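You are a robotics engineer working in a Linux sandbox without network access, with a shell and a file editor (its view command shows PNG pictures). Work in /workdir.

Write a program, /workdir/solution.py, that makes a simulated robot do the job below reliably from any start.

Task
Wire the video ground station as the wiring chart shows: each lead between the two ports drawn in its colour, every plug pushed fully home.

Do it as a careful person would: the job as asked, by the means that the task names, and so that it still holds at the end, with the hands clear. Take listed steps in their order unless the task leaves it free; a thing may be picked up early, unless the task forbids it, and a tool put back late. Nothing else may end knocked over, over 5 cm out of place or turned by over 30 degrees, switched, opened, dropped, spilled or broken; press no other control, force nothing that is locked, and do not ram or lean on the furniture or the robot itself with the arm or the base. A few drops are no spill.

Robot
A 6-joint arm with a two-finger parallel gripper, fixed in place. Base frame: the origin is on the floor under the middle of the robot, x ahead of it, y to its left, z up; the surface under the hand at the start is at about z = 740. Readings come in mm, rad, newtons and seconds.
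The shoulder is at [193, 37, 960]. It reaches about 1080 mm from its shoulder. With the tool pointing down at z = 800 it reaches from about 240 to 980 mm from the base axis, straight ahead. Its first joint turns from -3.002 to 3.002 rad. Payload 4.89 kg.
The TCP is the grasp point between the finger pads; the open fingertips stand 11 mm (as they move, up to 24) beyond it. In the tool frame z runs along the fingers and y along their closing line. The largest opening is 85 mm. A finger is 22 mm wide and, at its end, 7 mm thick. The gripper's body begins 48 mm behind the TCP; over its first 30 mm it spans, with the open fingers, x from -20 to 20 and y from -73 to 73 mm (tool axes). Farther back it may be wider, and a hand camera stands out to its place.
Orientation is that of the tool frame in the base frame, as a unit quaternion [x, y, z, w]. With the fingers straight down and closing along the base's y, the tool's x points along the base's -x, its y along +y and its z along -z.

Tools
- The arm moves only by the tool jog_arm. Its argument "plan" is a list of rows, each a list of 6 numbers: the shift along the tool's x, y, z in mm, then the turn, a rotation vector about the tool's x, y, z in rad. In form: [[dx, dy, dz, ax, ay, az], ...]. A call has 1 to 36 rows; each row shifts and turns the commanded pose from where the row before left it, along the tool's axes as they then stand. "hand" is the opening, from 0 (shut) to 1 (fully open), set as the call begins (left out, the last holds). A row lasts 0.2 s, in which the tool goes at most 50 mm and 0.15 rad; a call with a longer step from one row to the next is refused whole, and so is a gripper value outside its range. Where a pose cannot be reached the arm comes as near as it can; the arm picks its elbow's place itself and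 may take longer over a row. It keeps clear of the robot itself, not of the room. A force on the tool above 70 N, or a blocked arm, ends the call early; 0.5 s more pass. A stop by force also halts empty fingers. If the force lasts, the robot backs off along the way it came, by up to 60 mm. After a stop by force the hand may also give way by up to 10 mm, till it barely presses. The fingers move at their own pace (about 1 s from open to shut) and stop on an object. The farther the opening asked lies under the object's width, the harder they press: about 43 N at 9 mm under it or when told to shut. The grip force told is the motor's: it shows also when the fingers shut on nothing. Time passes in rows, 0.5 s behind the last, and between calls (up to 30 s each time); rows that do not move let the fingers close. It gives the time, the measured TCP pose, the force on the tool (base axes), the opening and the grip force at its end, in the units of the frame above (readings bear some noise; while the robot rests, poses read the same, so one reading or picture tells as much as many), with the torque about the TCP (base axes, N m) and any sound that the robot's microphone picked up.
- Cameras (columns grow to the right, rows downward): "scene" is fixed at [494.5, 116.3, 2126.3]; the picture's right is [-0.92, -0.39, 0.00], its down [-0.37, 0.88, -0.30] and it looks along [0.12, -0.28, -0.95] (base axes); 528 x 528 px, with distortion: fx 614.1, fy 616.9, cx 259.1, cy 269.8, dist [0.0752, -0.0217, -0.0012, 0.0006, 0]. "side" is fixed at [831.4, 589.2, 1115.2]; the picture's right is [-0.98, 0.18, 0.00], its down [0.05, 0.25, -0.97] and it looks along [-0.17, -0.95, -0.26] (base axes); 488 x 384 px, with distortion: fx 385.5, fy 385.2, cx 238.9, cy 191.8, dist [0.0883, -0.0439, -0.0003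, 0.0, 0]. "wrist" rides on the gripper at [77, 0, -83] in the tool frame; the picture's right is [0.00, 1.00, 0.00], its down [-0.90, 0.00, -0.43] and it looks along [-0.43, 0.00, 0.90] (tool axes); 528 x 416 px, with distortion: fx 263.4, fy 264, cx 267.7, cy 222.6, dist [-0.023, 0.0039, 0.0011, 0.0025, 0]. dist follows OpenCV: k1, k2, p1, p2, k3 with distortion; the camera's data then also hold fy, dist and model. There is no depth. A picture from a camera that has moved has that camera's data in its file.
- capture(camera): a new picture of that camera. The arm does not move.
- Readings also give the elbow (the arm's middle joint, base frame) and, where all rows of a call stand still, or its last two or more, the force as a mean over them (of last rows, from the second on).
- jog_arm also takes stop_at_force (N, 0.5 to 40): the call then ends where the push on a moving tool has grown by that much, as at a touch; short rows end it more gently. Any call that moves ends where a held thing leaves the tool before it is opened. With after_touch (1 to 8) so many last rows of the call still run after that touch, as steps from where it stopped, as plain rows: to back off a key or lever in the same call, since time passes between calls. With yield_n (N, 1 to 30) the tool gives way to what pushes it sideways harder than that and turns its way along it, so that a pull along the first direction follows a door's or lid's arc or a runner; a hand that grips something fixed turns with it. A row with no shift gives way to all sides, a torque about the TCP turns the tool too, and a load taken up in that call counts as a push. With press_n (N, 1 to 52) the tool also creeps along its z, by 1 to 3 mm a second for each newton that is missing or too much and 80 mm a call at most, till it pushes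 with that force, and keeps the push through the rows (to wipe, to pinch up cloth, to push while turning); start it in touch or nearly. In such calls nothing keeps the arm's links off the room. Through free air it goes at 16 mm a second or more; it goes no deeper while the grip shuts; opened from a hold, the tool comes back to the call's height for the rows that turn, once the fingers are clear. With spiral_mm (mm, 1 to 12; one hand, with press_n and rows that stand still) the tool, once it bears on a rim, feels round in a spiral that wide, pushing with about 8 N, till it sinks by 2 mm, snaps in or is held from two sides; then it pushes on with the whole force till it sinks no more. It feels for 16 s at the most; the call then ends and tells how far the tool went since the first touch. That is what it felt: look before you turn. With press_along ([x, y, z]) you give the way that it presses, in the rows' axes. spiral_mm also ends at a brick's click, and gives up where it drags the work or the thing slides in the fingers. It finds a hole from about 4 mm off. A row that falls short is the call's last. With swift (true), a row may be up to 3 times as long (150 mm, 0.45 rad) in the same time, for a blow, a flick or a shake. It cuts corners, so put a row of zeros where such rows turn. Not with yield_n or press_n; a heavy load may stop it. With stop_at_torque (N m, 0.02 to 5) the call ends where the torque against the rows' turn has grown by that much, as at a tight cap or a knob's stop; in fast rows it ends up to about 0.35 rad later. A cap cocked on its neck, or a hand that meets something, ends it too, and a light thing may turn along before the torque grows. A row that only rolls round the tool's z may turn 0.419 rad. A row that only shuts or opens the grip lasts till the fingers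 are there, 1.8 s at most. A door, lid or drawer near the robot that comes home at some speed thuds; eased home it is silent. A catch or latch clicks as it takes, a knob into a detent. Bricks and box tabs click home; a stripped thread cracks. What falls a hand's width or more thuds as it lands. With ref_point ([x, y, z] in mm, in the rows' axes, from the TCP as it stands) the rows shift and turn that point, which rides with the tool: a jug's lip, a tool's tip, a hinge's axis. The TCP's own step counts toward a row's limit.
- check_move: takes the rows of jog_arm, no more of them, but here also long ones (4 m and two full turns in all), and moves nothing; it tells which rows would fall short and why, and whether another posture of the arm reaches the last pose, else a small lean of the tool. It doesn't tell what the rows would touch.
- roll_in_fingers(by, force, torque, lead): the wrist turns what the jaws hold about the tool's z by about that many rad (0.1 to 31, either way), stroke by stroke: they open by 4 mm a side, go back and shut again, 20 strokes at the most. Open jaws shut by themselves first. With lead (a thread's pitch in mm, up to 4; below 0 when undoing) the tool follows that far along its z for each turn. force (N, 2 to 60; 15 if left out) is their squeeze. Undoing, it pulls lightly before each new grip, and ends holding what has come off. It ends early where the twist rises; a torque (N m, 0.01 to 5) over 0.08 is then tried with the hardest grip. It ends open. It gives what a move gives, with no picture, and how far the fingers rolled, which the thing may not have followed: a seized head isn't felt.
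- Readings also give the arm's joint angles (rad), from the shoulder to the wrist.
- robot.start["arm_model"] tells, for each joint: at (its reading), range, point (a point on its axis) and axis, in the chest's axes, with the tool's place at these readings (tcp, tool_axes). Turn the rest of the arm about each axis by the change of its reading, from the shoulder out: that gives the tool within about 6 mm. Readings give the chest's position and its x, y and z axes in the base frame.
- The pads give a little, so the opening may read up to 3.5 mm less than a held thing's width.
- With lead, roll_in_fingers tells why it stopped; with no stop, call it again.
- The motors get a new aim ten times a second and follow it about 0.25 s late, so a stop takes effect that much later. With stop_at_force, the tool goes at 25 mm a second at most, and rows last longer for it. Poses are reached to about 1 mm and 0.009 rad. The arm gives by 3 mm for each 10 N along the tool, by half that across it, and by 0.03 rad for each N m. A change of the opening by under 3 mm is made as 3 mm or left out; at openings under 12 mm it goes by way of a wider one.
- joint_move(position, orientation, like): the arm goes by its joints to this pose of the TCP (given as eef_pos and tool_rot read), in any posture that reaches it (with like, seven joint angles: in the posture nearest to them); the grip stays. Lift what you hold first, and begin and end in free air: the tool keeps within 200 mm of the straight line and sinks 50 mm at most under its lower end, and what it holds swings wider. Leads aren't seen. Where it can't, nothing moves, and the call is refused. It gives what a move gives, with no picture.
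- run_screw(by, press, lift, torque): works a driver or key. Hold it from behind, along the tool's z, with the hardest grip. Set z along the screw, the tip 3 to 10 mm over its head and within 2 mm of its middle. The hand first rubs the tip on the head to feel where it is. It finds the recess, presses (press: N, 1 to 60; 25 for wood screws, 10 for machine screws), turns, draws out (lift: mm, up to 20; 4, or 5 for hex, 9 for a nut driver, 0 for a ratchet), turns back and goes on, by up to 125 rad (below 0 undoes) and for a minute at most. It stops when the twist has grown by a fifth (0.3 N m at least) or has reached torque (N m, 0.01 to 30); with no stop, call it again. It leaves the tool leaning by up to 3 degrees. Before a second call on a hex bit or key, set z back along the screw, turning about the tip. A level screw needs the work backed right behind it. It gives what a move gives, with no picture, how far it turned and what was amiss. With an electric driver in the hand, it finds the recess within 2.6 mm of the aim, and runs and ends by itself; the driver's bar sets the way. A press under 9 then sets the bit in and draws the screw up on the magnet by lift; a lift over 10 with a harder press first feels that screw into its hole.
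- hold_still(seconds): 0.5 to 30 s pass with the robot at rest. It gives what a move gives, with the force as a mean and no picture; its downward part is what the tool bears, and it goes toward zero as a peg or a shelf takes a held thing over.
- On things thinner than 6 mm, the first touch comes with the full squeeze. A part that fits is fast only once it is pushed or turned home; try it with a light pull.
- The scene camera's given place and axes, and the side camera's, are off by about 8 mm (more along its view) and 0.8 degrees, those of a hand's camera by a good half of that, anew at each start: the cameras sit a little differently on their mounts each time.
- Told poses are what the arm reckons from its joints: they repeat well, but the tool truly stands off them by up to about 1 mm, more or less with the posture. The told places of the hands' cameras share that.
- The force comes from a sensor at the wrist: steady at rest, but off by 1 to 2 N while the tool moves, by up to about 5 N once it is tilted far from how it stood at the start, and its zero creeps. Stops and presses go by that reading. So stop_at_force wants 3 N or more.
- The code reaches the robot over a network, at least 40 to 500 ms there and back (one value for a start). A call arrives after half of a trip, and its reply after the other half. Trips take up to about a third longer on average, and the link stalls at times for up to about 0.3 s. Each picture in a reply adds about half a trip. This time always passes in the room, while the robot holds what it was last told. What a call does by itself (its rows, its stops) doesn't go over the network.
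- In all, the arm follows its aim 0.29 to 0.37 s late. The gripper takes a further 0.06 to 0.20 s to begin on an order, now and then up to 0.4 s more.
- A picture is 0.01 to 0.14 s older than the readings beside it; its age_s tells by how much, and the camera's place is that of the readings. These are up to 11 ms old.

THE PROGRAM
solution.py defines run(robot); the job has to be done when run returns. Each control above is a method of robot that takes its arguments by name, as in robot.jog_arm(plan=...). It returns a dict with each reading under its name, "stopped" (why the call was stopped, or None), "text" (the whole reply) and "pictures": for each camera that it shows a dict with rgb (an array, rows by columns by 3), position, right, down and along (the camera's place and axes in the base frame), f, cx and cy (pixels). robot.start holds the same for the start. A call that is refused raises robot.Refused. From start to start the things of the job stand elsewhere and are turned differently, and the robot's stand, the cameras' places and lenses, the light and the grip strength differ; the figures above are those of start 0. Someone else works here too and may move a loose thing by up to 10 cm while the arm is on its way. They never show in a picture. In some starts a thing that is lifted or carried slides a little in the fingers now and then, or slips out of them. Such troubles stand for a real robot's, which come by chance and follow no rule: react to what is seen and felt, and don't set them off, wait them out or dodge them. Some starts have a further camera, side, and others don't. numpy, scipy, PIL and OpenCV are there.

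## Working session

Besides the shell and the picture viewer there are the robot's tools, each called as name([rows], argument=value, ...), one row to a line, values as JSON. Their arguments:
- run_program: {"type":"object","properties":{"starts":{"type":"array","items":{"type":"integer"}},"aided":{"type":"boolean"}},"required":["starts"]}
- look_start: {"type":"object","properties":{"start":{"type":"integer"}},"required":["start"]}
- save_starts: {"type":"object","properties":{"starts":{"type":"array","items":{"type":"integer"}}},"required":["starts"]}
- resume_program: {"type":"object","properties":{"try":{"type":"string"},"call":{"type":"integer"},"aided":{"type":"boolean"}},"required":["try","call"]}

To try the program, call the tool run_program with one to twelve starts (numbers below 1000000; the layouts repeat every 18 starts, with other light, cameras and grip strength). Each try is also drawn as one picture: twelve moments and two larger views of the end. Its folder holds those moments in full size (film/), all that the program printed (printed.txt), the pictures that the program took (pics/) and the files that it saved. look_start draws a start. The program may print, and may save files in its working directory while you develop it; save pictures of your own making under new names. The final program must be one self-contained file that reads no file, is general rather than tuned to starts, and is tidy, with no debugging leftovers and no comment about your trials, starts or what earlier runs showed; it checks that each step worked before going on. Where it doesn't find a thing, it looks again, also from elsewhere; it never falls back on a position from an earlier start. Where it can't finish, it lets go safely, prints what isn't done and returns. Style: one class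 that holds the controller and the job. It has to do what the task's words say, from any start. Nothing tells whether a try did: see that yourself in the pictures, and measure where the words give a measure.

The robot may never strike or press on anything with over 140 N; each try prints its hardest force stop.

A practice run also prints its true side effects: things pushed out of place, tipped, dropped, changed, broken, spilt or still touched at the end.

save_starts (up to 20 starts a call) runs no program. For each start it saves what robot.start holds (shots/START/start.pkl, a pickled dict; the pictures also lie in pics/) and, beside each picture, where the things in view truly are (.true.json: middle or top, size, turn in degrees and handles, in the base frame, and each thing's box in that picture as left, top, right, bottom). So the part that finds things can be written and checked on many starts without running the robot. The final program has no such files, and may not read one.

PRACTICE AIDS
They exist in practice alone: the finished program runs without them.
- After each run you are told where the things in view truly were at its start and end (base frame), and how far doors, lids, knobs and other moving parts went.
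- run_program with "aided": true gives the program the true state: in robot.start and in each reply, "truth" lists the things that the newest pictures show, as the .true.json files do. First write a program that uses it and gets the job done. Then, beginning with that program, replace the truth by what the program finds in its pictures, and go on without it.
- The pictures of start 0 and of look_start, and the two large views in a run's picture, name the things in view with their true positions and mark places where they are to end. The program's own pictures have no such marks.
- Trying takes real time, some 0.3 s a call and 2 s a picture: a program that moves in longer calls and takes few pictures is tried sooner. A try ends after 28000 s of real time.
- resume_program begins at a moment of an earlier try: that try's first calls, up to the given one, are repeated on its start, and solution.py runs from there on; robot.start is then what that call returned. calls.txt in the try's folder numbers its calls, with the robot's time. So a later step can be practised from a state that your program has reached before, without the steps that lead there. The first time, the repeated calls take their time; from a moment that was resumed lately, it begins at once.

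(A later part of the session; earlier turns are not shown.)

run_program(starts=[108,109,110,111,112,113,114,115,116])

```text
start 108: the program ran to its end; ended at 678 s after 328 calls; force stops 0; side effects: none; picture: runs/015_start108/film.png
truly, at the start (base frame, mm): red lead middle [706.0, -26.0, 743.0]; red plug middle [794.0, -79.0, 746.0], turned -144.0 degrees; red plug middle [729.0, -126.0, 746.0], turned -145.0 degrees; green lead middle [692.0, -90.0, 742.0]; green plug middle [789.0, -124.0, 746.0], turned -132.0 degrees; green plug middle [735.0, -183.0, 746.0], turned -132.0 degrees; purple lead middle [545.0, -205.0, 742.0]; purple plug middle [647.0, -189.0, 746.0], turned -104.0 degrees; purple plug middle [628.0, -267.0, 746.0], turned -104.0 degrees; yellow lead middle [440.0, -290.0, 742.0]; yellow plug middle [538.0, -329.0, 746.0], turned -134.0 degrees; yellow plug middle [482.0, -387.0, 746.0], turned -134.0 degrees; white lead middle [324.0, -353.0, 742.0]; white plug middle [413.0, -409.0, 746.0], turned -145.0 degrees; white plug middle [348.0, -455.0, 746.0], turned -145.0 degrees
truly, at the end (base frame, mm): red lead middle [812.0, -65.0, 758.0]; red plug middle [907.0, -101.0, 776.0], turned -134.0 degrees; red plug middle [849.0, -159.0, 776.0], turned -134.0 degrees; green lead middle [727.0, -155.0, 761.0]; green plug middle [819.0, -189.0, 776.0], turned -135.0 degrees; green plug middle [732.0, -276.0, 776.0], turned -135.0 degrees; purple lead middle [658.0, -233.0, 756.0]; purple plug middle [788.0, -220.0, 775.0], turned -135.0 degrees; purple plug middle [647.0, -361.0, 776.0], turned -135.0 degrees; yellow lead middle [593.0, -285.0, 757.0]; yellow plug middle [701.0, -310.0, 776.0], turned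 -135.0 degrees; yellow plug middle [619.0, -392.0, 776.0], turned -135.0 degrees; white lead middle [489.0, -388.0, 758.0]; white plug middle [588.0, -423.0, 776.0], turned -135.0 degrees; white plug middle [523.0, -488.0, 776.0], turned -135.0 degrees
All leads are plugged in as the chart shows.

start 109: the program ran to its end; ended at 507 s after 258 calls; force stops 0; side effects: none; picture: runs/015_start109/film.png
truly, at the start (base frame, mm): red lead middle [788.0, -63.0, 742.0]; red plug middle [879.0, -110.0, 746.0], turned -139.0 degrees; red plug middle [819.0, -162.0, 746.0], turned -143.0 degrees; green lead middle [713.0, -148.0, 742.0]; green plug middle [788.0, -220.0, 746.0], turned -157.0 degrees; green plug middle [714.0, -250.0, 746.0], turned -157.0 degrees; purple lead middle [732.0, -234.0, 743.0]; purple plug middle [807.0, -312.0, 746.0], turned -166.0 degrees; purple plug middle [730.0, -332.0, 746.0], turned -166.0 degrees; yellow lead middle [522.0, -351.0, 742.0]; yellow plug middle [605.0, -417.0, 746.0], turned -151.0 degrees; yellow plug middle [535.0, -456.0, 746.0], turned -151.0 degrees; white lead middle [490.0, -497.0, 742.0]; white plug middle [601.0, -510.0, 746.0], turned -127.0 degrees; white plug middle [553.0, -575.0, 746.0], turned -127.0 degrees
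truly, at the end (base frame, mm): red lead middle [848.0, -170.0, 758.0]; red plug middle [942.0, -207.0, 776.0], turned -135.0 degrees; red plug middle [884.0, -265.0, 776.0], turned -135.0 degrees; green lead middle [746.0, -274.0, 758.0]; green plug middle [854.0, -295.0, 776.0], turned -135.0 degrees; green plug middle [768.0, -382.0, 776.0], turned -135.0 degrees; purple lead middle [689.0, -341.0, 760.0]; purple plug middle [824.0, -326.0, 776.0], turned -135.0 degrees; purple plug middle [683.0, -466.0, 776.0], turned -135.0 degrees; yellow lead middle [634.0, -386.0, 756.0]; yellow plug middle [737.0, -416.0, 776.0], turned -135.0 degrees; yellow plug middle [654.0, -499.0, 776.0], turned -135.0 degrees; white lead middle [514.0, -505.0, 758.0]; white plug middle [624.0, -529.0, 776.0], turned -135.0 degrees; white plug middle [559.0, -594.0, 776.0], turned -135.0 degrees
All leads are plugged in as the chart shows.

start 110: the program ran to its end; ended at 562 s after 264 calls; force stops 0; side effects: none; picture: runs/015_start110/film.png
truly, at the start (base frame, mm): red lead middle [954.0, -32.0, 742.0]; red plug middle [1019.0, -113.0, 746.0], turned -164.0 degrees; red plug middle [942.0, -135.0, 746.0], turned -164.0 degrees; green lead middle [735.0, -202.0, 742.0]; green plug middle [836.0, -222.0, 746.0], turned -124.0 degrees; green plug middle [792.0, -288.0, 746.0], turned -124.0 degrees; purple lead middle [640.0, -304.0, 742.0]; purple plug middle [738.0, -332.0, 746.0], turned -126.0 degrees; purple plug middle [691.0, -396.0, 746.0], turned -126.0 degrees; yellow lead middle [520.0, -338.0, 742.0]; yellow plug middle [623.0, -360.0, 746.0], turned -124.0 degrees; yellow plug middle [578.0, -426.0, 746.0], turned -124.0 degrees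; white lead middle [466.0, -447.0, 742.0]; white plug middle [520.0, -538.0, 746.0], turned -172.0 degrees; white plug middle [440.0, -550.0, 746.0], turned -172.0 degrees
truly, at the end (base frame, mm): red lead middle [882.0, -136.0, 758.0]; red plug middle [978.0, -171.0, 777.0], turned -134.0 degrees; red plug middle [920.0, -230.0, 776.0], turned -135.0 degrees; green lead middle [781.0, -239.0, 758.0]; green plug middle [889.0, -260.0, 776.0], turned -135.0 degrees; green plug middle [803.0, -346.0, 776.0], turned -135.0 degrees; purple lead middle [730.0, -300.0, 761.0]; purple plug middle [859.0, -290.0, 776.0], turned -135.0 degrees; purple plug middle [718.0, -431.0, 776.0], turned -135.0 degrees; yellow lead middle [664.0, -354.0, 759.0]; yellow plug middle [772.0, -380.0, 776.0], turned -135.0 degrees; yellow plug middle [689.0, -463.0, 776.0], turned -135.0 degrees; white lead middle [560.0, -458.0, 758.0]; white plug middle [659.0, -494.0, 776.0], turned -135.0 degrees; white plug middle [594.0, -559.0, 776.0], turned -135.0 degrees
All leads are plugged in as the chart shows.

start 111: the program ran to its end; ended at 490 s after 244 calls; force stops 0; side effects: none; picture: runs/015_start111/film.png
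truly, at the start (base frame, mm): red lead middle [854.0, -46.0, 742.0]; red plug middle [952.0, -79.0, 746.0], turned -132.0 degrees; red plug middle [898.0, -139.0, 746.0], turned -132.0 degrees; green lead middle [678.0, -127.0, 742.0]; green plug middle [771.0, -172.0, 746.0], turned -139.0 degrees; green plug middle [711.0, -225.0, 746.0], turned -139.0 degrees; purple lead middle [525.0, -239.0, 742.0]; purple plug middle [627.0, -256.0, 746.0], turned -122.0 degrees; purple plug middle [584.0, -324.0, 746.0], turned -122.0 degrees; yellow lead middle [488.0, -362.0, 743.0]; yellow plug middle [588.0, -397.0, 746.0], turned -132.0 degrees; yellow plug middle [535.0, -456.0, 746.0], turned -133.0 degrees; white lead middle [395.0, -410.0, 744.0]; white plug middle [476.0, -474.0, 746.0], turned -151.0 degrees; white plug middle [407.0, -516.0, 746.0], turned -150.0 degrees
truly, at the end (base frame, mm): red lead middle [812.0, -135.0, 757.0]; red plug middle [907.0, -172.0, 776.0], turned -135.0 degrees; red plug middle [849.0, -230.0, 776.0], turned -135.0 degrees; green lead middle [710.0, -239.0, 758.0]; green plug middle [819.0, -260.0, 776.0], turned -135.0 degrees; green plug middle [732.0, -346.0, 776.0], turned -135.0 degrees; purple lead middle [658.0, -301.0, 761.0]; purple plug middle [788.0, -290.0, 776.0], turned -135.0 degrees; purple plug middle [648.0, -431.0, 776.0], turned -135.0 degrees; yellow lead middle [588.0, -361.0, 758.0]; yellow plug middle [701.0, -380.0, 776.0], turned -135.0 degrees; yellow plug middle [619.0, -463.0, 776.0], turned -135.0 degrees; white lead middle [506.0, -448.0, 760.0]; white plug middle [588.0, -494.0, 776.0], turned -135.0 degrees; white plug middle [523.0, -559.0, 776.0], turned -135.0 degrees
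All leads are plugged in as the chart shows.

start 112: the program ran to its end; ended at 553 s after 286 calls; force stops 0; side effects: none; picture: runs/015_start112/film.png
truly, at the start (base frame, mm): red lead middle [716.0, -33.0, 742.0]; red plug middle [812.0, -70.0, 746.0], turned -134.0 degrees; red plug middle [757.0, -127.0, 746.0], turned -134.0 degrees; green lead middle [629.0, -182.0, 742.0]; green plug middle [730.0, -206.0, 746.0], turned -126.0 degrees; green plug middle [683.0, -270.0, 746.0], turned -126.0 degrees; purple lead middle [483.0, -211.0, 743.0]; purple plug middle [569.0, -269.0, 746.0], turned -147.0 degrees; purple plug middle [501.0, -312.0, 746.0], turned -147.0 degrees; yellow lead middle [508.0, -303.0, 742.0]; yellow plug middle [599.0, -357.0, 746.0], turned -143.0 degrees; yellow plug middle [535.0, -406.0, 746.0], turned -143.0 degrees; white lead middle [354.0, -318.0, 742.0]; white plug middle [428.0, -393.0, 746.0], turned -157.0 degrees; white plug middle [354.0, -423.0, 746.0], turned -157.0 degrees
truly, at the end (base frame, mm): red lead middle [742.0, -135.0, 757.0]; red plug middle [836.0, -172.0, 776.0], turned -135.0 degrees; red plug middle [778.0, -230.0, 776.0], turned -135.0 degrees; green lead middle [655.0, -226.0, 763.0]; green plug middle [748.0, -260.0, 776.0], turned -135.0 degrees; green plug middle [662.0, -346.0, 776.0], turned -137.0 degrees; purple lead middle [587.0, -302.0, 759.0]; purple plug middle [717.0, -291.0, 776.0], turned -135.0 degrees; purple plug middle [577.0, -431.0, 775.0], turned -135.0 degrees; yellow lead middle [523.0, -355.0, 757.0]; yellow plug middle [631.0, -381.0, 776.0], turned -135.0 degrees; yellow plug middle [548.0, -463.0, 776.0], turned -135.0 degrees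; white lead middle [417.0, -459.0, 760.0]; white plug middle [517.0, -494.0, 776.0], turned -135.0 degrees; white plug middle [452.0, -559.0, 776.0], turned -135.0 degrees
All leads are plugged in as the chart shows.

start 113: the program ran to its end; ended at 468 s after 244 calls; force stops 0; side effects: none; picture: runs/015_start113/film.png
truly, at the start (base frame, mm): red lead middle [717.0, -78.0, 742.0]; red plug middle [810.0, -123.0, 746.0], turned -139.0 degrees; red plug middle [749.0, -175.0, 746.0], turned -139.0 degrees; green lead middle [535.0, -137.0, 742.0]; green plug middle [634.0, -164.0, 746.0], turned -128.0 degrees; green plug middle [585.0, -227.0, 746.0], turned -128.0 degrees; purple lead middle [434.0, -296.0, 742.0]; purple plug middle [537.0, -287.0, 746.0], turned -108.0 degrees; purple plug middle [513.0, -363.0, 746.0], turned -107.0 degrees; yellow lead middle [273.0, -291.0, 740.0]; yellow plug middle [368.0, -336.0, 746.0], turned -138.0 degrees; yellow plug middle [309.0, -390.0, 746.0], turned -138.0 degrees; white lead middle [150.0, -364.0, 727.0]; white plug middle [247.0, -398.0, 746.0], turned -133.0 degrees; white plug middle [193.0, -457.0, 746.0], turned -133.0 degrees
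truly, at the end (base frame, mm): red lead middle [670.0, -137.0, 757.0]; red plug middle [766.0, -172.0, 776.0], turned -135.0 degrees; red plug middle [708.0, -230.0, 776.0], turned -135.0 degrees; green lead middle [569.0, -238.0, 757.0]; green plug middle [677.0, -260.0, 776.0], turned -135.0 degrees; green plug middle [591.0, -346.0, 776.0], turned -135.0 degrees; purple lead middle [517.0, -303.0, 756.0]; purple plug middle [647.0, -291.0, 776.0], turned -135.0 degrees; purple plug middle [506.0, -431.0, 776.0], turned -135.0 degrees; yellow lead middle [452.0, -355.0, 757.0]; yellow plug middle [560.0, -381.0, 776.0], turned -135.0 degrees; yellow plug middle [477.0, -463.0, 776.0], turned -135.0 degrees; white lead middle [347.0, -459.0, 758.0]; white plug middle [447.0, -494.0, 776.0], turned -135.0 degrees; white plug middle [382.0, -559.0, 776.0], turned -135.0 degrees
All leads are plugged in as the chart shows.

start 114: the program ran to its end; ended at 507 s after 260 calls; force stops 0; side effects: none; picture: runs/015_start114/film.png
truly, at the start (base frame, mm): red lead middle [658.0, -45.0, 742.0]; red plug middle [751.0, -91.0, 746.0], turned -139.0 degrees; red plug middle [690.0, -143.0, 746.0], turned -139.0 degrees; green lead middle [554.0, -171.0, 743.0]; green plug middle [633.0, -196.0, 746.0], turned -109.0 degrees; green plug middle [608.0, -272.0, 746.0], turned -109.0 degrees; purple lead middle [463.0, -92.0, 738.0]; purple plug middle [536.0, -165.0, 746.0], turned -157.0 degrees; purple plug middle [462.0, -196.0, 746.0], turned -157.0 degrees; yellow lead middle [287.0, -381.0, 742.0]; yellow plug middle [392.0, -387.0, 746.0], turned -115.0 degrees; yellow plug middle [358.0, -459.0, 746.0], turned -115.0 degrees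; white lead middle [148.0, -404.0, 739.0]; white plug middle [249.0, -433.0, 746.0], turned -129.0 degrees; white plug middle [199.0, -495.0, 746.0], turned -129.0 degrees
truly, at the end (base frame, mm): red lead middle [671.0, -135.0, 758.0]; red plug middle [766.0, -172.0, 776.0], turned -135.0 degrees; red plug middle [708.0, -230.0, 776.0], turned -135.0 degrees; green lead middle [595.0, -223.0, 759.0]; green plug middle [677.0, -260.0, 776.0], turned -135.0 degrees; green plug middle [591.0, -346.0, 776.0], turned -135.0 degrees; purple lead middle [515.0, -306.0, 762.0]; purple plug middle [647.0, -290.0, 776.0], turned -135.0 degrees; purple plug middle [506.0, -431.0, 776.0], turned -135.0 degrees; yellow lead middle [452.0, -355.0, 757.0]; yellow plug middle [560.0, -380.0, 776.0], turned -135.0 degrees; yellow plug middle [477.0, -463.0, 776.0], turned -135.0 degrees; white lead middle [347.0, -459.0, 758.0]; white plug middle [447.0, -494.0, 776.0], turned -135.0 degrees; white plug middle [382.0, -559.0, 776.0], turned -135.0 degrees
All leads are plugged in as the chart shows.

start 115: the program ran to its end; ended at 593 s after 242 calls; force stops 0; side effects: none; picture: runs/015_start115/film.png
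truly, at the start (base frame, mm): red lead middle [837.0, -34.0, 742.0]; red plug middle [923.0, -93.0, 746.0], turned -148.0 degrees; red plug middle [855.0, -136.0, 746.0], turned -148.0 degrees; green lead middle [679.0, -194.0, 742.0]; green plug middle [774.0, -235.0, 746.0], turned -136.0 degrees; green plug middle [717.0, -291.0, 746.0], turned -136.0 degrees; purple lead middle [590.0, -267.0, 742.0]; purple plug middle [665.0, -338.0, 746.0], turned -156.0 degrees; purple plug middle [592.0, -370.0, 746.0], turned -156.0 degrees; yellow lead middle [404.0, -286.0, 738.0]; yellow plug middle [508.0, -305.0, 746.0], turned -123.0 degrees; yellow plug middle [464.0, -372.0, 746.0], turned -123.0 degrees; white lead middle [368.0, -443.0, 742.0]; white plug middle [431.0, -527.0, 746.0], turned -166.0 degrees; white plug middle [353.0, -547.0, 746.0], turned -166.0 degrees
truly, at the end (base frame, mm): red lead middle [812.0, -135.0, 758.0]; red plug middle [907.0, -172.0, 776.0], turned -135.0 degrees; red plug middle [849.0, -230.0, 776.0], turned -135.0 degrees; green lead middle [711.0, -239.0, 757.0]; green plug middle [819.0, -260.0, 776.0], turned -135.0 degrees; green plug middle [732.0, -346.0, 776.0], turned -135.0 degrees; purple lead middle [659.0, -301.0, 760.0]; purple plug middle [788.0, -291.0, 776.0], turned -135.0 degrees; purple plug middle [647.0, -431.0, 776.0], turned -135.0 degrees; yellow lead middle [594.0, -355.0, 757.0]; yellow plug middle [701.0, -381.0, 776.0], turned -135.0 degrees; yellow plug middle [619.0, -463.0, 776.0], turned -135.0 degrees; white lead middle [488.0, -459.0, 758.0]; white plug middle [588.0, -494.0, 776.0], turned -135.0 degrees; white plug middle [523.0, -559.0, 776.0], turned -135.0 degrees
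All leads are plugged in as the chart shows.

start 116: the program ran to its end; ended at 557 s after 243 calls; force stops 0; side effects: none; picture: runs/015_start116/film.png
truly, at the start (base frame, mm): red lead middle [901.0, -57.0, 742.0]; red plug middle [969.0, -135.0, 746.0], turned -162.0 degrees; red plug middle [893.0, -160.0, 746.0], turned -162.0 degrees; green lead middle [733.0, -152.0, 742.0]; green plug middle [836.0, -166.0, 746.0], turned -121.0 degrees; green plug middle [794.0, -235.0, 746.0], turned -121.0 degrees; purple lead middle [592.0, -241.0, 742.0]; purple plug middle [695.0, -257.0, 746.0], turned -121.0 degrees; purple plug middle [653.0, -325.0, 746.0], turned -121.0 degrees; yellow lead middle [516.0, -403.0, 742.0]; yellow plug middle [619.0, -425.0, 746.0], turned -124.0 degrees; yellow plug middle [575.0, -491.0, 746.0], turned -124.0 degrees; white lead middle [368.0, -470.0, 742.0]; white plug middle [473.0, -459.0, 746.0], turned -106.0 degrees; white plug middle [450.0, -536.0, 746.0], turned -106.0 degrees
truly, at the end (base frame, mm): red lead middle [883.0, -135.0, 757.0]; red plug middle [978.0, -171.0, 775.0], turned -135.0 degrees; red plug middle [920.0, -230.0, 775.0], turned -135.0 degrees; green lead middle [782.0, -238.0, 757.0]; green plug middle [889.0, -260.0, 776.0], turned -135.0 degrees; green plug middle [803.0, -346.0, 776.0], turned -135.0 degrees; purple lead middle [728.0, -302.0, 759.0]; purple plug middle [859.0, -290.0, 776.0], turned -135.0 degrees; purple plug middle [718.0, -431.0, 776.0], turned -135.0 degrees; yellow lead middle [664.0, -354.0, 757.0]; yellow plug middle [772.0, -380.0, 776.0], turned -135.0 degrees; yellow plug middle [689.0, -463.0, 776.0], turned -135.0 degrees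; white lead middle [560.0, -458.0, 757.0]; white plug middle [659.0, -493.0, 776.0], turned -135.0 degrees; white plug middle [594.0, -558.0, 775.0], turned -135.0 degrees
All leads are plugged in as the chart shows.
```

View /workdir/runs/015_start108/film.png

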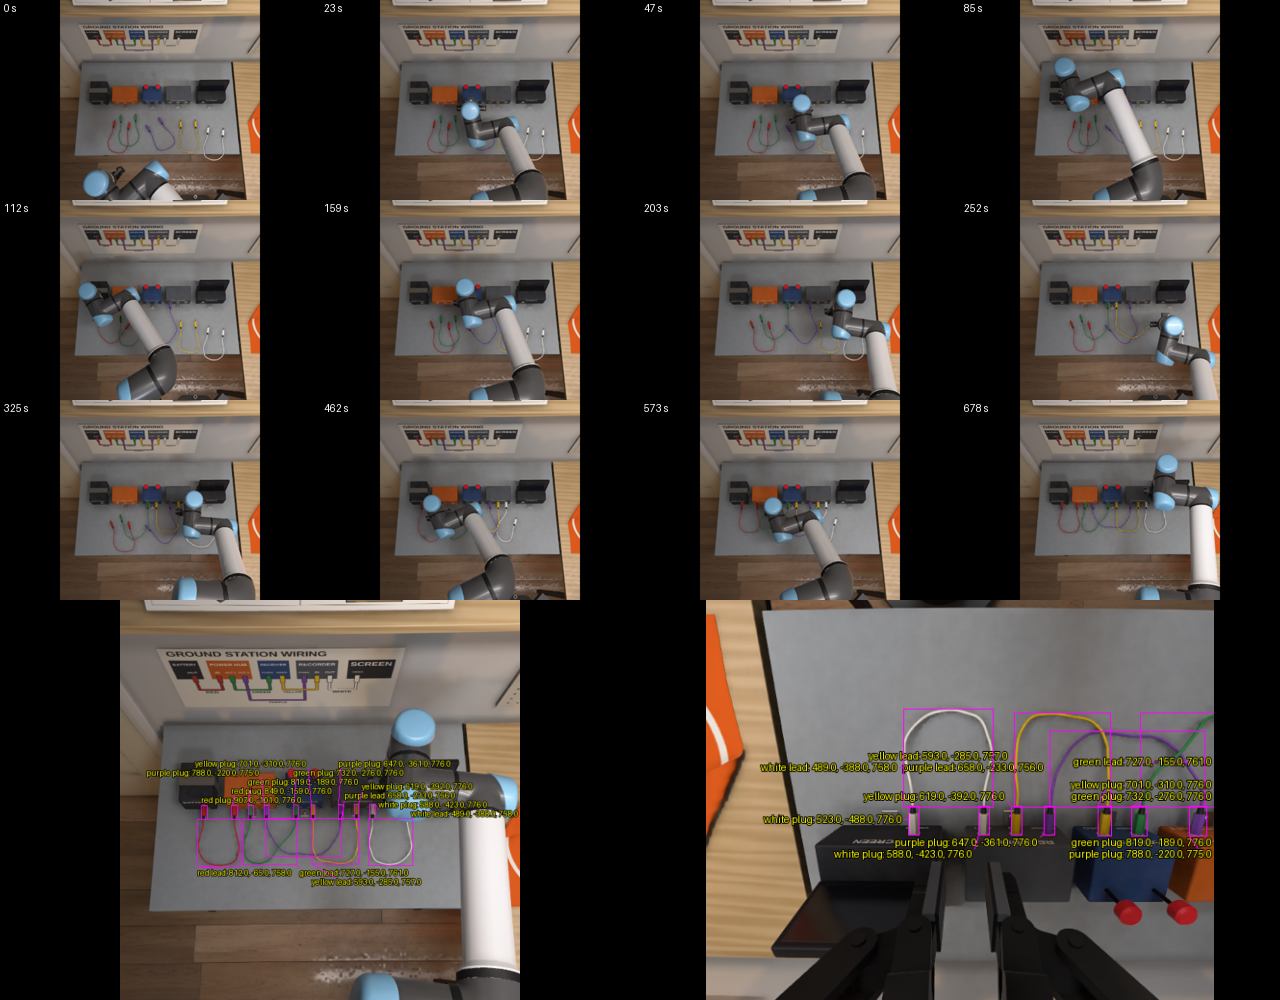

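```bash
cd /workdir && cp solution.py final_v1.py && ls runs/015_start108 runs/015_start108/film && tail -5 runs/015_start108/calls.txt | cut -c1-300
```

```text
runs/015_start108:
calls.txt
film
film.png
pics
printed.txt
solution.py

runs/015_start108/film:
00_0s.png
01_23s.png
02_47s.png
03_85s.png
04_112s.png
05_159s.png
06_203s.png
07_252s.png
08_325s.png
09_462s.png
10_573s.png
11_678s.png
324 673.1 s jog_arm
325 674.6 s jog_arm
326 674.7 s capture
327 677.4 s jog_arm
328 677.5 s capture
```

run_program(starts=[117,118,119,120,121,122,123,124,125,5040,77777,314159])

```text
start 117: the program ran to its end; ended at 562 s after 261 calls; force stops 0; side effects: none; picture: runs/016_start117/film.png
truly, at the start (base frame, mm): red lead middle [645.0, -30.0, 742.0]; red plug middle [740.0, -71.0, 746.0], turned -136.0 degrees; red plug middle [681.0, -126.0, 746.0], turned -137.0 degrees; green lead middle [723.0, -73.0, 742.0]; green plug middle [800.0, -141.0, 746.0], turned -154.0 degrees; green plug middle [728.0, -176.0, 746.0], turned -154.0 degrees; purple lead middle [618.0, -217.0, 742.0]; purple plug middle [699.0, -282.0, 746.0], turned -152.0 degrees; purple plug middle [628.0, -320.0, 746.0], turned -152.0 degrees; yellow lead middle [424.0, -338.0, 742.0]; yellow plug middle [527.0, -362.0, 746.0], turned -125.0 degrees; yellow plug middle [481.0, -427.0, 746.0], turned -125.0 degrees; white lead middle [285.0, -484.0, 742.0]; white plug middle [390.0, -476.0, 746.0], turned -108.0 degrees; white plug middle [365.0, -552.0, 746.0], turned -108.0 degrees
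truly, at the end (base frame, mm): red lead middle [766.0, -116.0, 756.0]; red plug middle [872.0, -136.0, 776.0], turned -135.0 degrees; red plug middle [814.0, -194.0, 776.0], turned -135.0 degrees; green lead middle [686.0, -194.0, 759.0]; green plug middle [783.0, -225.0, 776.0], turned -135.0 degrees; green plug middle [697.0, -311.0, 776.0], turned -135.0 degrees; purple lead middle [625.0, -266.0, 756.0]; purple plug middle [753.0, -255.0, 776.0], turned -135.0 degrees; purple plug middle [612.0, -396.0, 776.0], turned -135.0 degrees; yellow lead middle [558.0, -319.0, 757.0]; yellow plug middle [666.0, -345.0, 776.0], turned -135.0 degrees; yellow plug middle [583.0, -428.0, 776.0], turned -135.0 degrees; white lead middle [453.0, -423.0, 758.0]; white plug middle [553.0, -458.0, 776.0], turned -135.0 degrees; white plug middle [488.0, -523.0, 776.0], turned -135.0 degrees
All leads are plugged in as the chart shows.

start 118: the program ran to its end; ended at 569 s after 280 calls; force stops 0; side effects: none; picture: runs/016_start118/film.png
truly, at the start (base frame, mm): red lead middle [670.0, -149.0, 742.0]; red plug middle [773.0, -141.0, 746.0], turned -109.0 degrees; red plug middle [747.0, -216.0, 746.0], turned -109.0 degrees; green lead middle [837.0, -152.0, 742.0]; green plug middle [929.0, -185.0, 746.0], turned -133.0 degrees; green plug middle [874.0, -243.0, 746.0], turned -133.0 degrees; purple lead middle [607.0, -337.0, 742.0]; purple plug middle [701.0, -350.0, 746.0], turned -110.0 degrees; purple plug middle [674.0, -425.0, 746.0], turned -110.0 degrees; yellow lead middle [457.0, -331.0, 741.0]; yellow plug middle [558.0, -363.0, 746.0], turned -130.0 degrees; yellow plug middle [507.0, -424.0, 746.0], turned -130.0 degrees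; white lead middle [411.0, -471.0, 742.0]; white plug middle [491.0, -540.0, 746.0], turned -153.0 degrees; white plug middle [420.0, -576.0, 746.0], turned -153.0 degrees
truly, at the end (base frame, mm): red lead middle [855.0, -163.0, 759.0]; red plug middle [942.0, -207.0, 776.0], turned -135.0 degrees; red plug middle [883.0, -265.0, 777.0], turned -133.0 degrees; green lead middle [810.0, -275.0, 792.0]; green plug middle [854.0, -294.0, 776.0], turned -138.0 degrees; green plug middle [768.0, -382.0, 776.0], turned -136.0 degrees; purple lead middle [699.0, -333.0, 757.0]; purple plug middle [824.0, -326.0, 776.0], turned -135.0 degrees; purple plug middle [683.0, -467.0, 776.0], turned -135.0 degrees; yellow lead middle [631.0, -388.0, 757.0]; yellow plug middle [737.0, -416.0, 776.0], turned -135.0 degrees; yellow plug middle [654.0, -499.0, 776.0], turned -135.0 degrees; white lead middle [577.0, -494.0, 790.0]; white plug middle [624.0, -529.0, 776.0], turned -135.0 degrees; white plug middle [559.0, -594.0, 776.0], turned -135.0 degrees
All leads are plugged in as the chart shows.

start 119: the program ran to its end; ended at 466 s after 243 calls; force stops 0; side effects: none; picture: runs/016_start119/film.png
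truly, at the start (base frame, mm): red lead middle [656.0, -96.0, 742.0]; red plug middle [746.0, -148.0, 746.0], turned -143.0 degrees; red plug middle [682.0, -196.0, 746.0], turned -143.0 degrees; green lead middle [543.0, -184.0, 742.0]; green plug middle [637.0, -227.0, 746.0], turned -137.0 degrees; green plug middle [578.0, -281.0, 746.0], turned -137.0 degrees; purple lead middle [394.0, -236.0, 742.0]; purple plug middle [498.0, -233.0, 746.0], turned -111.0 degrees; purple plug middle [469.0, -308.0, 746.0], turned -111.0 degrees; yellow lead middle [344.0, -370.0, 742.0]; yellow plug middle [449.0, -381.0, 746.0], turned -118.0 degrees; yellow plug middle [411.0, -452.0, 746.0], turned -118.0 degrees; white lead middle [201.0, -385.0, 742.0]; white plug middle [266.0, -468.0, 746.0], turned -164.0 degrees; white plug middle [189.0, -490.0, 746.0], turned -164.0 degrees
truly, at the end (base frame, mm): red lead middle [671.0, -135.0, 758.0]; red plug middle [766.0, -172.0, 776.0], turned -135.0 degrees; red plug middle [708.0, -230.0, 776.0], turned -135.0 degrees; green lead middle [618.0, -249.0, 808.0]; green plug middle [677.0, -260.0, 776.0], turned -135.0 degrees; green plug middle [591.0, -346.0, 777.0], turned -137.0 degrees; purple lead middle [518.0, -302.0, 756.0]; purple plug middle [647.0, -290.0, 776.0], turned -135.0 degrees; purple plug middle [506.0, -431.0, 776.0], turned -135.0 degrees; yellow lead middle [452.0, -355.0, 757.0]; yellow plug middle [560.0, -380.0, 776.0], turned -135.0 degrees; yellow plug middle [477.0, -463.0, 776.0], turned -135.0 degrees; white lead middle [347.0, -458.0, 759.0]; white plug middle [447.0, -493.0, 776.0], turned -135.0 degrees; white plug middle [382.0, -558.0, 776.0], turned -136.0 degrees
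All leads are plugged in as the chart shows.

start 120: the program ran to its end; ended at 604 s after 262 calls; force stops 0; side effects: none; picture: runs/016_start120/film.png
truly, at the start (base frame, mm): red lead middle [851.0, -51.0, 742.0]; red plug middle [945.0, -93.0, 746.0], turned -137.0 degrees; red plug middle [887.0, -148.0, 746.0], turned -137.0 degrees; green lead middle [749.0, -110.0, 742.0]; green plug middle [844.0, -151.0, 746.0], turned -136.0 degrees; green plug middle [786.0, -206.0, 746.0], turned -136.0 degrees; purple lead middle [572.0, -311.0, 742.0]; purple plug middle [674.0, -324.0, 746.0], turned -120.0 degrees; purple plug middle [634.0, -394.0, 746.0], turned -120.0 degrees; yellow lead middle [408.0, -335.0, 744.0]; yellow plug middle [520.0, -350.0, 746.0], turned -117.0 degrees; yellow plug middle [468.0, -412.0, 746.0], turned -116.0 degrees; white lead middle [366.0, -431.0, 743.0]; white plug middle [458.0, -468.0, 746.0], turned -137.0 degrees; white plug middle [411.0, -532.0, 746.0], turned -136.0 degrees
truly, at the end (base frame, mm): red lead middle [812.0, -136.0, 758.0]; red plug middle [907.0, -172.0, 776.0], turned -135.0 degrees; red plug middle [849.0, -230.0, 776.0], turned -135.0 degrees; green lead middle [710.0, -239.0, 758.0]; green plug middle [819.0, -260.0, 776.0], turned -135.0 degrees; green plug middle [732.0, -346.0, 776.0], turned -135.0 degrees; purple lead middle [660.0, -301.0, 756.0]; purple plug middle [788.0, -290.0, 776.0], turned -135.0 degrees; purple plug middle [648.0, -431.0, 776.0], turned -136.0 degrees; yellow lead middle [591.0, -366.0, 760.0]; yellow plug middle [701.0, -380.0, 776.0], turned -135.0 degrees; yellow plug middle [619.0, -463.0, 776.0], turned -135.0 degrees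; white lead middle [489.0, -459.0, 758.0]; white plug middle [588.0, -494.0, 776.0], turned -135.0 degrees; white plug middle [523.0, -559.0, 776.0], turned -135.0 degrees
All leads are plugged in as the chart shows.

start 121: the program ran to its end; ended at 900 s after 456 calls; force stops 0; side effects: none; picture: runs/016_start121/film.png
truly, at the start (base frame, mm): red lead middle [777.0, 14.0, 744.0]; red plug middle [884.0, -25.0, 746.0], turned -127.0 degrees; red plug middle [815.0, -70.0, 746.0], turned -127.0 degrees; green lead middle [718.0, -43.0, 742.0]; green plug middle [779.0, -124.0, 746.0], turned -166.0 degrees; green plug middle [704.0, -147.0, 746.0], turned -166.0 degrees; purple lead middle [592.0, -197.0, 742.0]; purple plug middle [689.0, -233.0, 746.0], turned -133.0 degrees; purple plug middle [635.0, -292.0, 746.0], turned -133.0 degrees; yellow lead middle [480.0, -225.0, 742.0]; yellow plug middle [535.0, -315.0, 746.0], turned -171.0 degrees; yellow plug middle [456.0, -328.0, 746.0], turned -171.0 degrees; white lead middle [362.0, -432.0, 742.0]; white plug middle [462.0, -465.0, 746.0], turned -130.0 degrees; white plug middle [411.0, -526.0, 746.0], turned -130.0 degrees
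truly, at the end (base frame, mm): red lead middle [811.0, -64.0, 760.0]; red plug middle [907.0, -101.0, 776.0], turned -135.0 degrees; red plug middle [849.0, -159.0, 776.0], turned -135.0 degrees; green lead middle [711.0, -167.0, 757.0]; green plug middle [819.0, -189.0, 776.0], turned -135.0 degrees; green plug middle [732.0, -275.0, 776.0], turned -135.0 degrees; purple lead middle [659.0, -232.0, 756.0]; purple plug middle [788.0, -220.0, 776.0], turned -135.0 degrees; purple plug middle [648.0, -360.0, 776.0], turned -135.0 degrees; yellow lead middle [600.0, -278.0, 758.0]; yellow plug middle [701.0, -310.0, 776.0], turned -135.0 degrees; yellow plug middle [619.0, -392.0, 776.0], turned -135.0 degrees; white lead middle [577.0, -405.0, 784.0]; white plug middle [588.0, -423.0, 776.0], turned -136.0 degrees; white plug middle [484.0, -486.0, 746.0], turned -62.0 degrees; landing pad middle [167.0, -705.0, 741.0], its own corners [[174.0, -475.0, 741.0], [-60.0, -703.0, 741.0], [174.0, -936.0, 741.0], [225.0, -730.0, 741.0]], 88% lying open
Not plugged in: screen VIDEO

start 122: the program ran to its end; ended at 511 s after 261 calls; force stops 0; side effects: none; picture: runs/016_start122/film.png
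truly, at the start (base frame, mm): red lead middle [828.0, -88.0, 742.0]; red plug middle [880.0, -177.0, 746.0], turned -173.0 degrees; red plug middle [801.0, -188.0, 746.0], turned -172.0 degrees; green lead middle [683.0, -260.0, 742.0]; green plug middle [786.0, -254.0, 746.0], turned -110.0 degrees; green plug middle [759.0, -329.0, 746.0], turned -109.0 degrees; purple lead middle [550.0, -290.0, 742.0]; purple plug middle [633.0, -352.0, 746.0], turned -150.0 degrees; purple plug middle [564.0, -393.0, 746.0], turned -150.0 degrees; yellow lead middle [507.0, -408.0, 742.0]; yellow plug middle [605.0, -457.0, 746.0], turned -143.0 degrees; yellow plug middle [540.0, -505.0, 746.0], turned -143.0 degrees; white lead middle [300.0, -470.0, 740.0]; white plug middle [404.0, -488.0, 746.0], turned -122.0 degrees; white plug middle [361.0, -555.0, 746.0], turned -122.0 degrees
truly, at the end (base frame, mm): red lead middle [812.0, -206.0, 758.0]; red plug middle [907.0, -243.0, 776.0], turned -135.0 degrees; red plug middle [849.0, -300.0, 776.0], turned -135.0 degrees; green lead middle [710.0, -310.0, 757.0]; green plug middle [819.0, -331.0, 776.0], turned -135.0 degrees; green plug middle [732.0, -417.0, 776.0], turned -135.0 degrees; purple lead middle [658.0, -372.0, 762.0]; purple plug middle [788.0, -361.0, 776.0], turned -135.0 degrees; purple plug middle [647.0, -502.0, 776.0], turned -135.0 degrees; yellow lead middle [588.0, -431.0, 757.0]; yellow plug middle [701.0, -451.0, 776.0], turned -135.0 degrees; yellow plug middle [619.0, -534.0, 776.0], turned -135.0 degrees; white lead middle [488.0, -530.0, 758.0]; white plug middle [588.0, -564.0, 776.0], turned -135.0 degrees; white plug middle [523.0, -629.0, 776.0], turned -135.0 degrees
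All leads are plugged in as the chart shows.

start 123: the program ran to its end; ended at 519 s after 244 calls; force stops 0; side effects: none; picture: runs/016_start123/film.png
truly, at the start (base frame, mm): red lead middle [821.0, -75.0, 742.0]; red plug middle [879.0, -161.0, 746.0], turned -169.0 degrees; red plug middle [800.0, -176.0, 746.0], turned -169.0 degrees; green lead middle [655.0, -236.0, 742.0]; green plug middle [758.0, -242.0, 746.0], turned -116.0 degrees; green plug middle [723.0, -314.0, 746.0], turned -116.0 degrees; purple lead middle [591.0, -266.0, 744.0]; purple plug middle [649.0, -353.0, 746.0], turned -168.0 degrees; purple plug middle [571.0, -367.0, 746.0], turned -169.0 degrees; yellow lead middle [440.0, -358.0, 742.0]; yellow plug middle [512.0, -436.0, 746.0], turned -159.0 degrees; yellow plug middle [437.0, -464.0, 746.0], turned -159.0 degrees; white lead middle [342.0, -465.0, 742.0]; white plug middle [402.0, -552.0, 746.0], turned -168.0 degrees; white plug middle [323.0, -569.0, 746.0], turned -168.0 degrees
truly, at the end (base frame, mm): red lead middle [777.0, -171.0, 758.0]; red plug middle [872.0, -207.0, 776.0], turned -135.0 degrees; red plug middle [814.0, -265.0, 776.0], turned -135.0 degrees; green lead middle [676.0, -274.0, 754.0]; green plug middle [783.0, -295.0, 776.0], turned -135.0 degrees; green plug middle [697.0, -381.0, 775.0], turned -135.0 degrees; purple lead middle [623.0, -337.0, 759.0]; purple plug middle [753.0, -326.0, 776.0], turned -135.0 degrees; purple plug middle [612.0, -466.0, 776.0], turned -135.0 degrees; yellow lead middle [558.0, -390.0, 757.0]; yellow plug middle [666.0, -416.0, 776.0], turned -135.0 degrees; yellow plug middle [583.0, -498.0, 776.0], turned -135.0 degrees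; white lead middle [453.0, -494.0, 758.0]; white plug middle [553.0, -529.0, 776.0], turned -135.0 degrees; white plug middle [488.0, -594.0, 776.0], turned -135.0 degrees
All leads are plugged in as the chart shows.

start 124: the program ran to its end; ended at 552 s after 260 calls; force stops 0; side effects: none; picture: runs/016_start124/film.png
truly, at the start (base frame, mm): red lead middle [785.0, 53.0, 742.0]; red plug middle [882.0, 20.0, 746.0], turned -132.0 degrees; red plug middle [829.0, -40.0, 746.0], turned -132.0 degrees; green lead middle [671.0, -49.0, 742.0]; green plug middle [764.0, -93.0, 746.0], turned -138.0 degrees; green plug middle [704.0, -147.0, 746.0], turned -138.0 degrees; purple lead middle [555.0, -230.0, 742.0]; purple plug middle [658.0, -238.0, 746.0], turned -117.0 degrees; purple plug middle [622.0, -310.0, 746.0], turned -117.0 degrees; yellow lead middle [445.0, -350.0, 742.0]; yellow plug middle [548.0, -329.0, 746.0], turned -101.0 degrees; yellow plug middle [533.0, -408.0, 746.0], turned -101.0 degrees; white lead middle [336.0, -494.0, 742.0]; white plug middle [440.0, -479.0, 746.0], turned -104.0 degrees; white plug middle [421.0, -556.0, 746.0], turned -104.0 degrees
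truly, at the end (base frame, mm): red lead middle [812.0, -64.0, 759.0]; red plug middle [907.0, -101.0, 776.0], turned -135.0 degrees; red plug middle [849.0, -159.0, 776.0], turned -135.0 degrees; green lead middle [711.0, -167.0, 757.0]; green plug middle [819.0, -189.0, 776.0], turned -135.0 degrees; green plug middle [732.0, -275.0, 776.0], turned -135.0 degrees; purple lead middle [660.0, -231.0, 756.0]; purple plug middle [788.0, -220.0, 776.0], turned -135.0 degrees; purple plug middle [648.0, -360.0, 776.0], turned -135.0 degrees; yellow lead middle [594.0, -284.0, 757.0]; yellow plug middle [701.0, -310.0, 776.0], turned -135.0 degrees; yellow plug middle [619.0, -392.0, 776.0], turned -135.0 degrees; white lead middle [540.0, -385.0, 771.0]; white plug middle [588.0, -423.0, 776.0], turned -136.0 degrees; white plug middle [523.0, -487.0, 776.0], turned -136.0 degrees
All leads are plugged in as the chart shows.

start 125: the program ran to its end; ended at 532 s after 246 calls; force stops 0; side effects: none; picture: runs/016_start125/film.png
truly, at the start (base frame, mm): red lead middle [801.0, -107.0, 742.0]; red plug middle [871.0, -183.0, 746.0], turned -160.0 degrees; red plug middle [796.0, -210.0, 746.0], turned -160.0 degrees; green lead middle [671.0, -177.0, 742.0]; green plug middle [742.0, -253.0, 746.0], turned -160.0 degrees; green plug middle [667.0, -280.0, 746.0], turned -160.0 degrees; purple lead middle [467.0, -336.0, 742.0]; purple plug middle [569.0, -351.0, 746.0], turned -121.0 degrees; purple plug middle [528.0, -419.0, 746.0], turned -121.0 degrees; yellow lead middle [350.0, -445.0, 742.0]; yellow plug middle [454.0, -424.0, 746.0], turned -100.0 degrees; yellow plug middle [439.0, -502.0, 746.0], turned -100.0 degrees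; white lead middle [287.0, -546.0, 742.0]; white plug middle [377.0, -600.0, 746.0], turned -143.0 degrees; white plug middle [313.0, -648.0, 746.0], turned -143.0 degrees
truly, at the end (base frame, mm): red lead middle [741.0, -206.0, 758.0]; red plug middle [836.0, -242.0, 776.0], turned -135.0 degrees; red plug middle [778.0, -300.0, 776.0], turned -135.0 degrees; green lead middle [640.0, -309.0, 757.0]; green plug middle [748.0, -331.0, 776.0], turned -135.0 degrees; green plug middle [662.0, -417.0, 776.0], turned -135.0 degrees; purple lead middle [588.0, -372.0, 761.0]; purple plug middle [718.0, -361.0, 776.0], turned -135.0 degrees; purple plug middle [577.0, -502.0, 776.0], turned -135.0 degrees; yellow lead middle [523.0, -425.0, 758.0]; yellow plug middle [631.0, -451.0, 776.0], turned -135.0 degrees; yellow plug middle [548.0, -534.0, 776.0], turned -135.0 degrees; white lead middle [418.0, -529.0, 758.0]; white plug middle [518.0, -564.0, 776.0], turned -135.0 degrees; white plug middle [453.0, -629.0, 776.0], turned -135.0 degrees
All leads are plugged in as the chart shows.

start 5040: the program ran to its end; ended at 514 s after 262 calls; force stops 0; side effects: none; picture: runs/016_start5040/film.png
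truly, at the start (base frame, mm): red lead middle [706.0, -26.0, 743.0]; red plug middle [794.0, -79.0, 746.0], turned -144.0 degrees; red plug middle [729.0, -126.0, 746.0], turned -145.0 degrees; green lead middle [692.0, -90.0, 742.0]; green plug middle [789.0, -124.0, 746.0], turned -132.0 degrees; green plug middle [735.0, -183.0, 746.0], turned -132.0 degrees; purple lead middle [545.0, -205.0, 742.0]; purple plug middle [647.0, -189.0, 746.0], turned -104.0 degrees; purple plug middle [628.0, -267.0, 746.0], turned -104.0 degrees; yellow lead middle [440.0, -290.0, 742.0]; yellow plug middle [538.0, -329.0, 746.0], turned -134.0 degrees; yellow plug middle [482.0, -387.0, 746.0], turned -134.0 degrees; white lead middle [324.0, -353.0, 742.0]; white plug middle [413.0, -409.0, 746.0], turned -145.0 degrees; white plug middle [348.0, -455.0, 746.0], turned -145.0 degrees
truly, at the end (base frame, mm): red lead middle [813.0, -64.0, 758.0]; red plug middle [907.0, -101.0, 776.0], turned -135.0 degrees; red plug middle [849.0, -159.0, 776.0], turned -135.0 degrees; green lead middle [756.0, -171.0, 806.0]; green plug middle [819.0, -189.0, 776.0], turned -135.0 degrees; green plug middle [733.0, -275.0, 776.0], turned -136.0 degrees; purple lead middle [659.0, -232.0, 756.0]; purple plug middle [788.0, -220.0, 776.0], turned -135.0 degrees; purple plug middle [647.0, -361.0, 776.0], turned -135.0 degrees; yellow lead middle [593.0, -284.0, 758.0]; yellow plug middle [701.0, -310.0, 776.0], turned -135.0 degrees; yellow plug middle [619.0, -393.0, 776.0], turned -135.0 degrees; white lead middle [489.0, -388.0, 758.0]; white plug middle [588.0, -423.0, 776.0], turned -135.0 degrees; white plug middle [523.0, -488.0, 776.0], turned -135.0 degrees
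All leads are plugged in as the chart shows.

start 77777: the program ran to its end; ended at 543 s after 239 calls; force stops 0; side effects: none; picture: runs/016_start77777/film.png
truly, at the start (base frame, mm): red lead middle [801.0, -107.0, 742.0]; red plug middle [871.0, -183.0, 746.0], turned -160.0 degrees; red plug middle [796.0, -210.0, 746.0], turned -160.0 degrees; green lead middle [671.0, -177.0, 742.0]; green plug middle [742.0, -253.0, 746.0], turned -160.0 degrees; green plug middle [667.0, -280.0, 746.0], turned -160.0 degrees; purple lead middle [467.0, -336.0, 742.0]; purple plug middle [569.0, -351.0, 746.0], turned -121.0 degrees; purple plug middle [528.0, -419.0, 746.0], turned -121.0 degrees; yellow lead middle [350.0, -445.0, 742.0]; yellow plug middle [454.0, -424.0, 746.0], turned -100.0 degrees; yellow plug middle [439.0, -502.0, 746.0], turned -100.0 degrees; white lead middle [287.0, -546.0, 742.0]; white plug middle [377.0, -600.0, 746.0], turned -143.0 degrees; white plug middle [313.0, -648.0, 746.0], turned -143.0 degrees; landing pad middle [97.0, -846.0, 741.0], its own corners [[103.0, -616.0, 741.0], [-131.0, -845.0, 741.0], [104.0, -1077.0, 741.0], [154.0, -871.0, 741.0]], 88% lying open
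truly, at the end (base frame, mm): red lead middle [741.0, -206.0, 758.0]; red plug middle [836.0, -242.0, 776.0], turned -135.0 degrees; red plug middle [778.0, -300.0, 776.0], turned -135.0 degrees; green lead middle [640.0, -309.0, 757.0]; green plug middle [748.0, -331.0, 776.0], turned -135.0 degrees; green plug middle [662.0, -417.0, 776.0], turned -135.0 degrees; purple lead middle [587.0, -372.0, 761.0]; purple plug middle [717.0, -361.0, 776.0], turned -135.0 degrees; purple plug middle [577.0, -502.0, 776.0], turned -135.0 degrees; yellow lead middle [523.0, -425.0, 758.0]; yellow plug middle [631.0, -451.0, 776.0], turned -135.0 degrees; yellow plug middle [548.0, -534.0, 776.0], turned -135.0 degrees; white lead middle [418.0, -530.0, 758.0]; white plug middle [518.0, -564.0, 776.0], turned -135.0 degrees; white plug middle [453.0, -629.0, 776.0], turned -135.0 degrees
All leads are plugged in as the chart shows.

start 314159: the program ran to its end; ended at 496 s after 253 calls; force stops 0; side effects: none; picture: runs/016_start314159/film.png
truly, at the start (base frame, mm): red lead middle [717.0, -78.0, 742.0]; red plug middle [810.0, -123.0, 746.0], turned -139.0 degrees; red plug middle [749.0, -175.0, 746.0], turned -139.0 degrees; green lead middle [535.0, -137.0, 742.0]; green plug middle [634.0, -163.0, 746.0], turned -128.0 degrees; green plug middle [585.0, -227.0, 746.0], turned -128.0 degrees; purple lead middle [434.0, -296.0, 742.0]; purple plug middle [537.0, -287.0, 746.0], turned -107.0 degrees; purple plug middle [513.0, -363.0, 746.0], turned -107.0 degrees; yellow lead middle [273.0, -291.0, 740.0]; yellow plug middle [368.0, -336.0, 746.0], turned -138.0 degrees; yellow plug middle [309.0, -390.0, 746.0], turned -138.0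 degrees; white lead middle [150.0, -364.0, 727.0]; white plug middle [247.0, -398.0, 746.0], turned -133.0 degrees; white plug middle [193.0, -457.0, 746.0], turned -133.0 degrees
truly, at the end (base frame, mm): red lead middle [669.0, -136.0, 756.0]; red plug middle [766.0, -172.0, 775.0], turned -136.0 degrees; red plug middle [707.0, -229.0, 775.0], turned -135.0 degrees; green lead middle [569.0, -238.0, 756.0]; green plug middle [677.0, -260.0, 775.0], turned -135.0 degrees; green plug middle [591.0, -346.0, 775.0], turned -135.0 degrees; purple lead middle [517.0, -302.0, 755.0]; purple plug middle [647.0, -290.0, 775.0], turned -135.0 degrees; purple plug middle [506.0, -431.0, 775.0], turned -135.0 degrees; yellow lead middle [453.0, -354.0, 757.0]; yellow plug middle [560.0, -380.0, 776.0], turned -135.0 degrees; yellow plug middle [477.0, -463.0, 776.0], turned -135.0 degrees; white lead middle [347.0, -458.0, 757.0]; white plug middle [447.0, -493.0, 776.0], turned -135.0 degrees; white plug middle [382.0, -558.0, 775.0], turned -135.0 degrees
All leads are plugged in as the chart shows.
```

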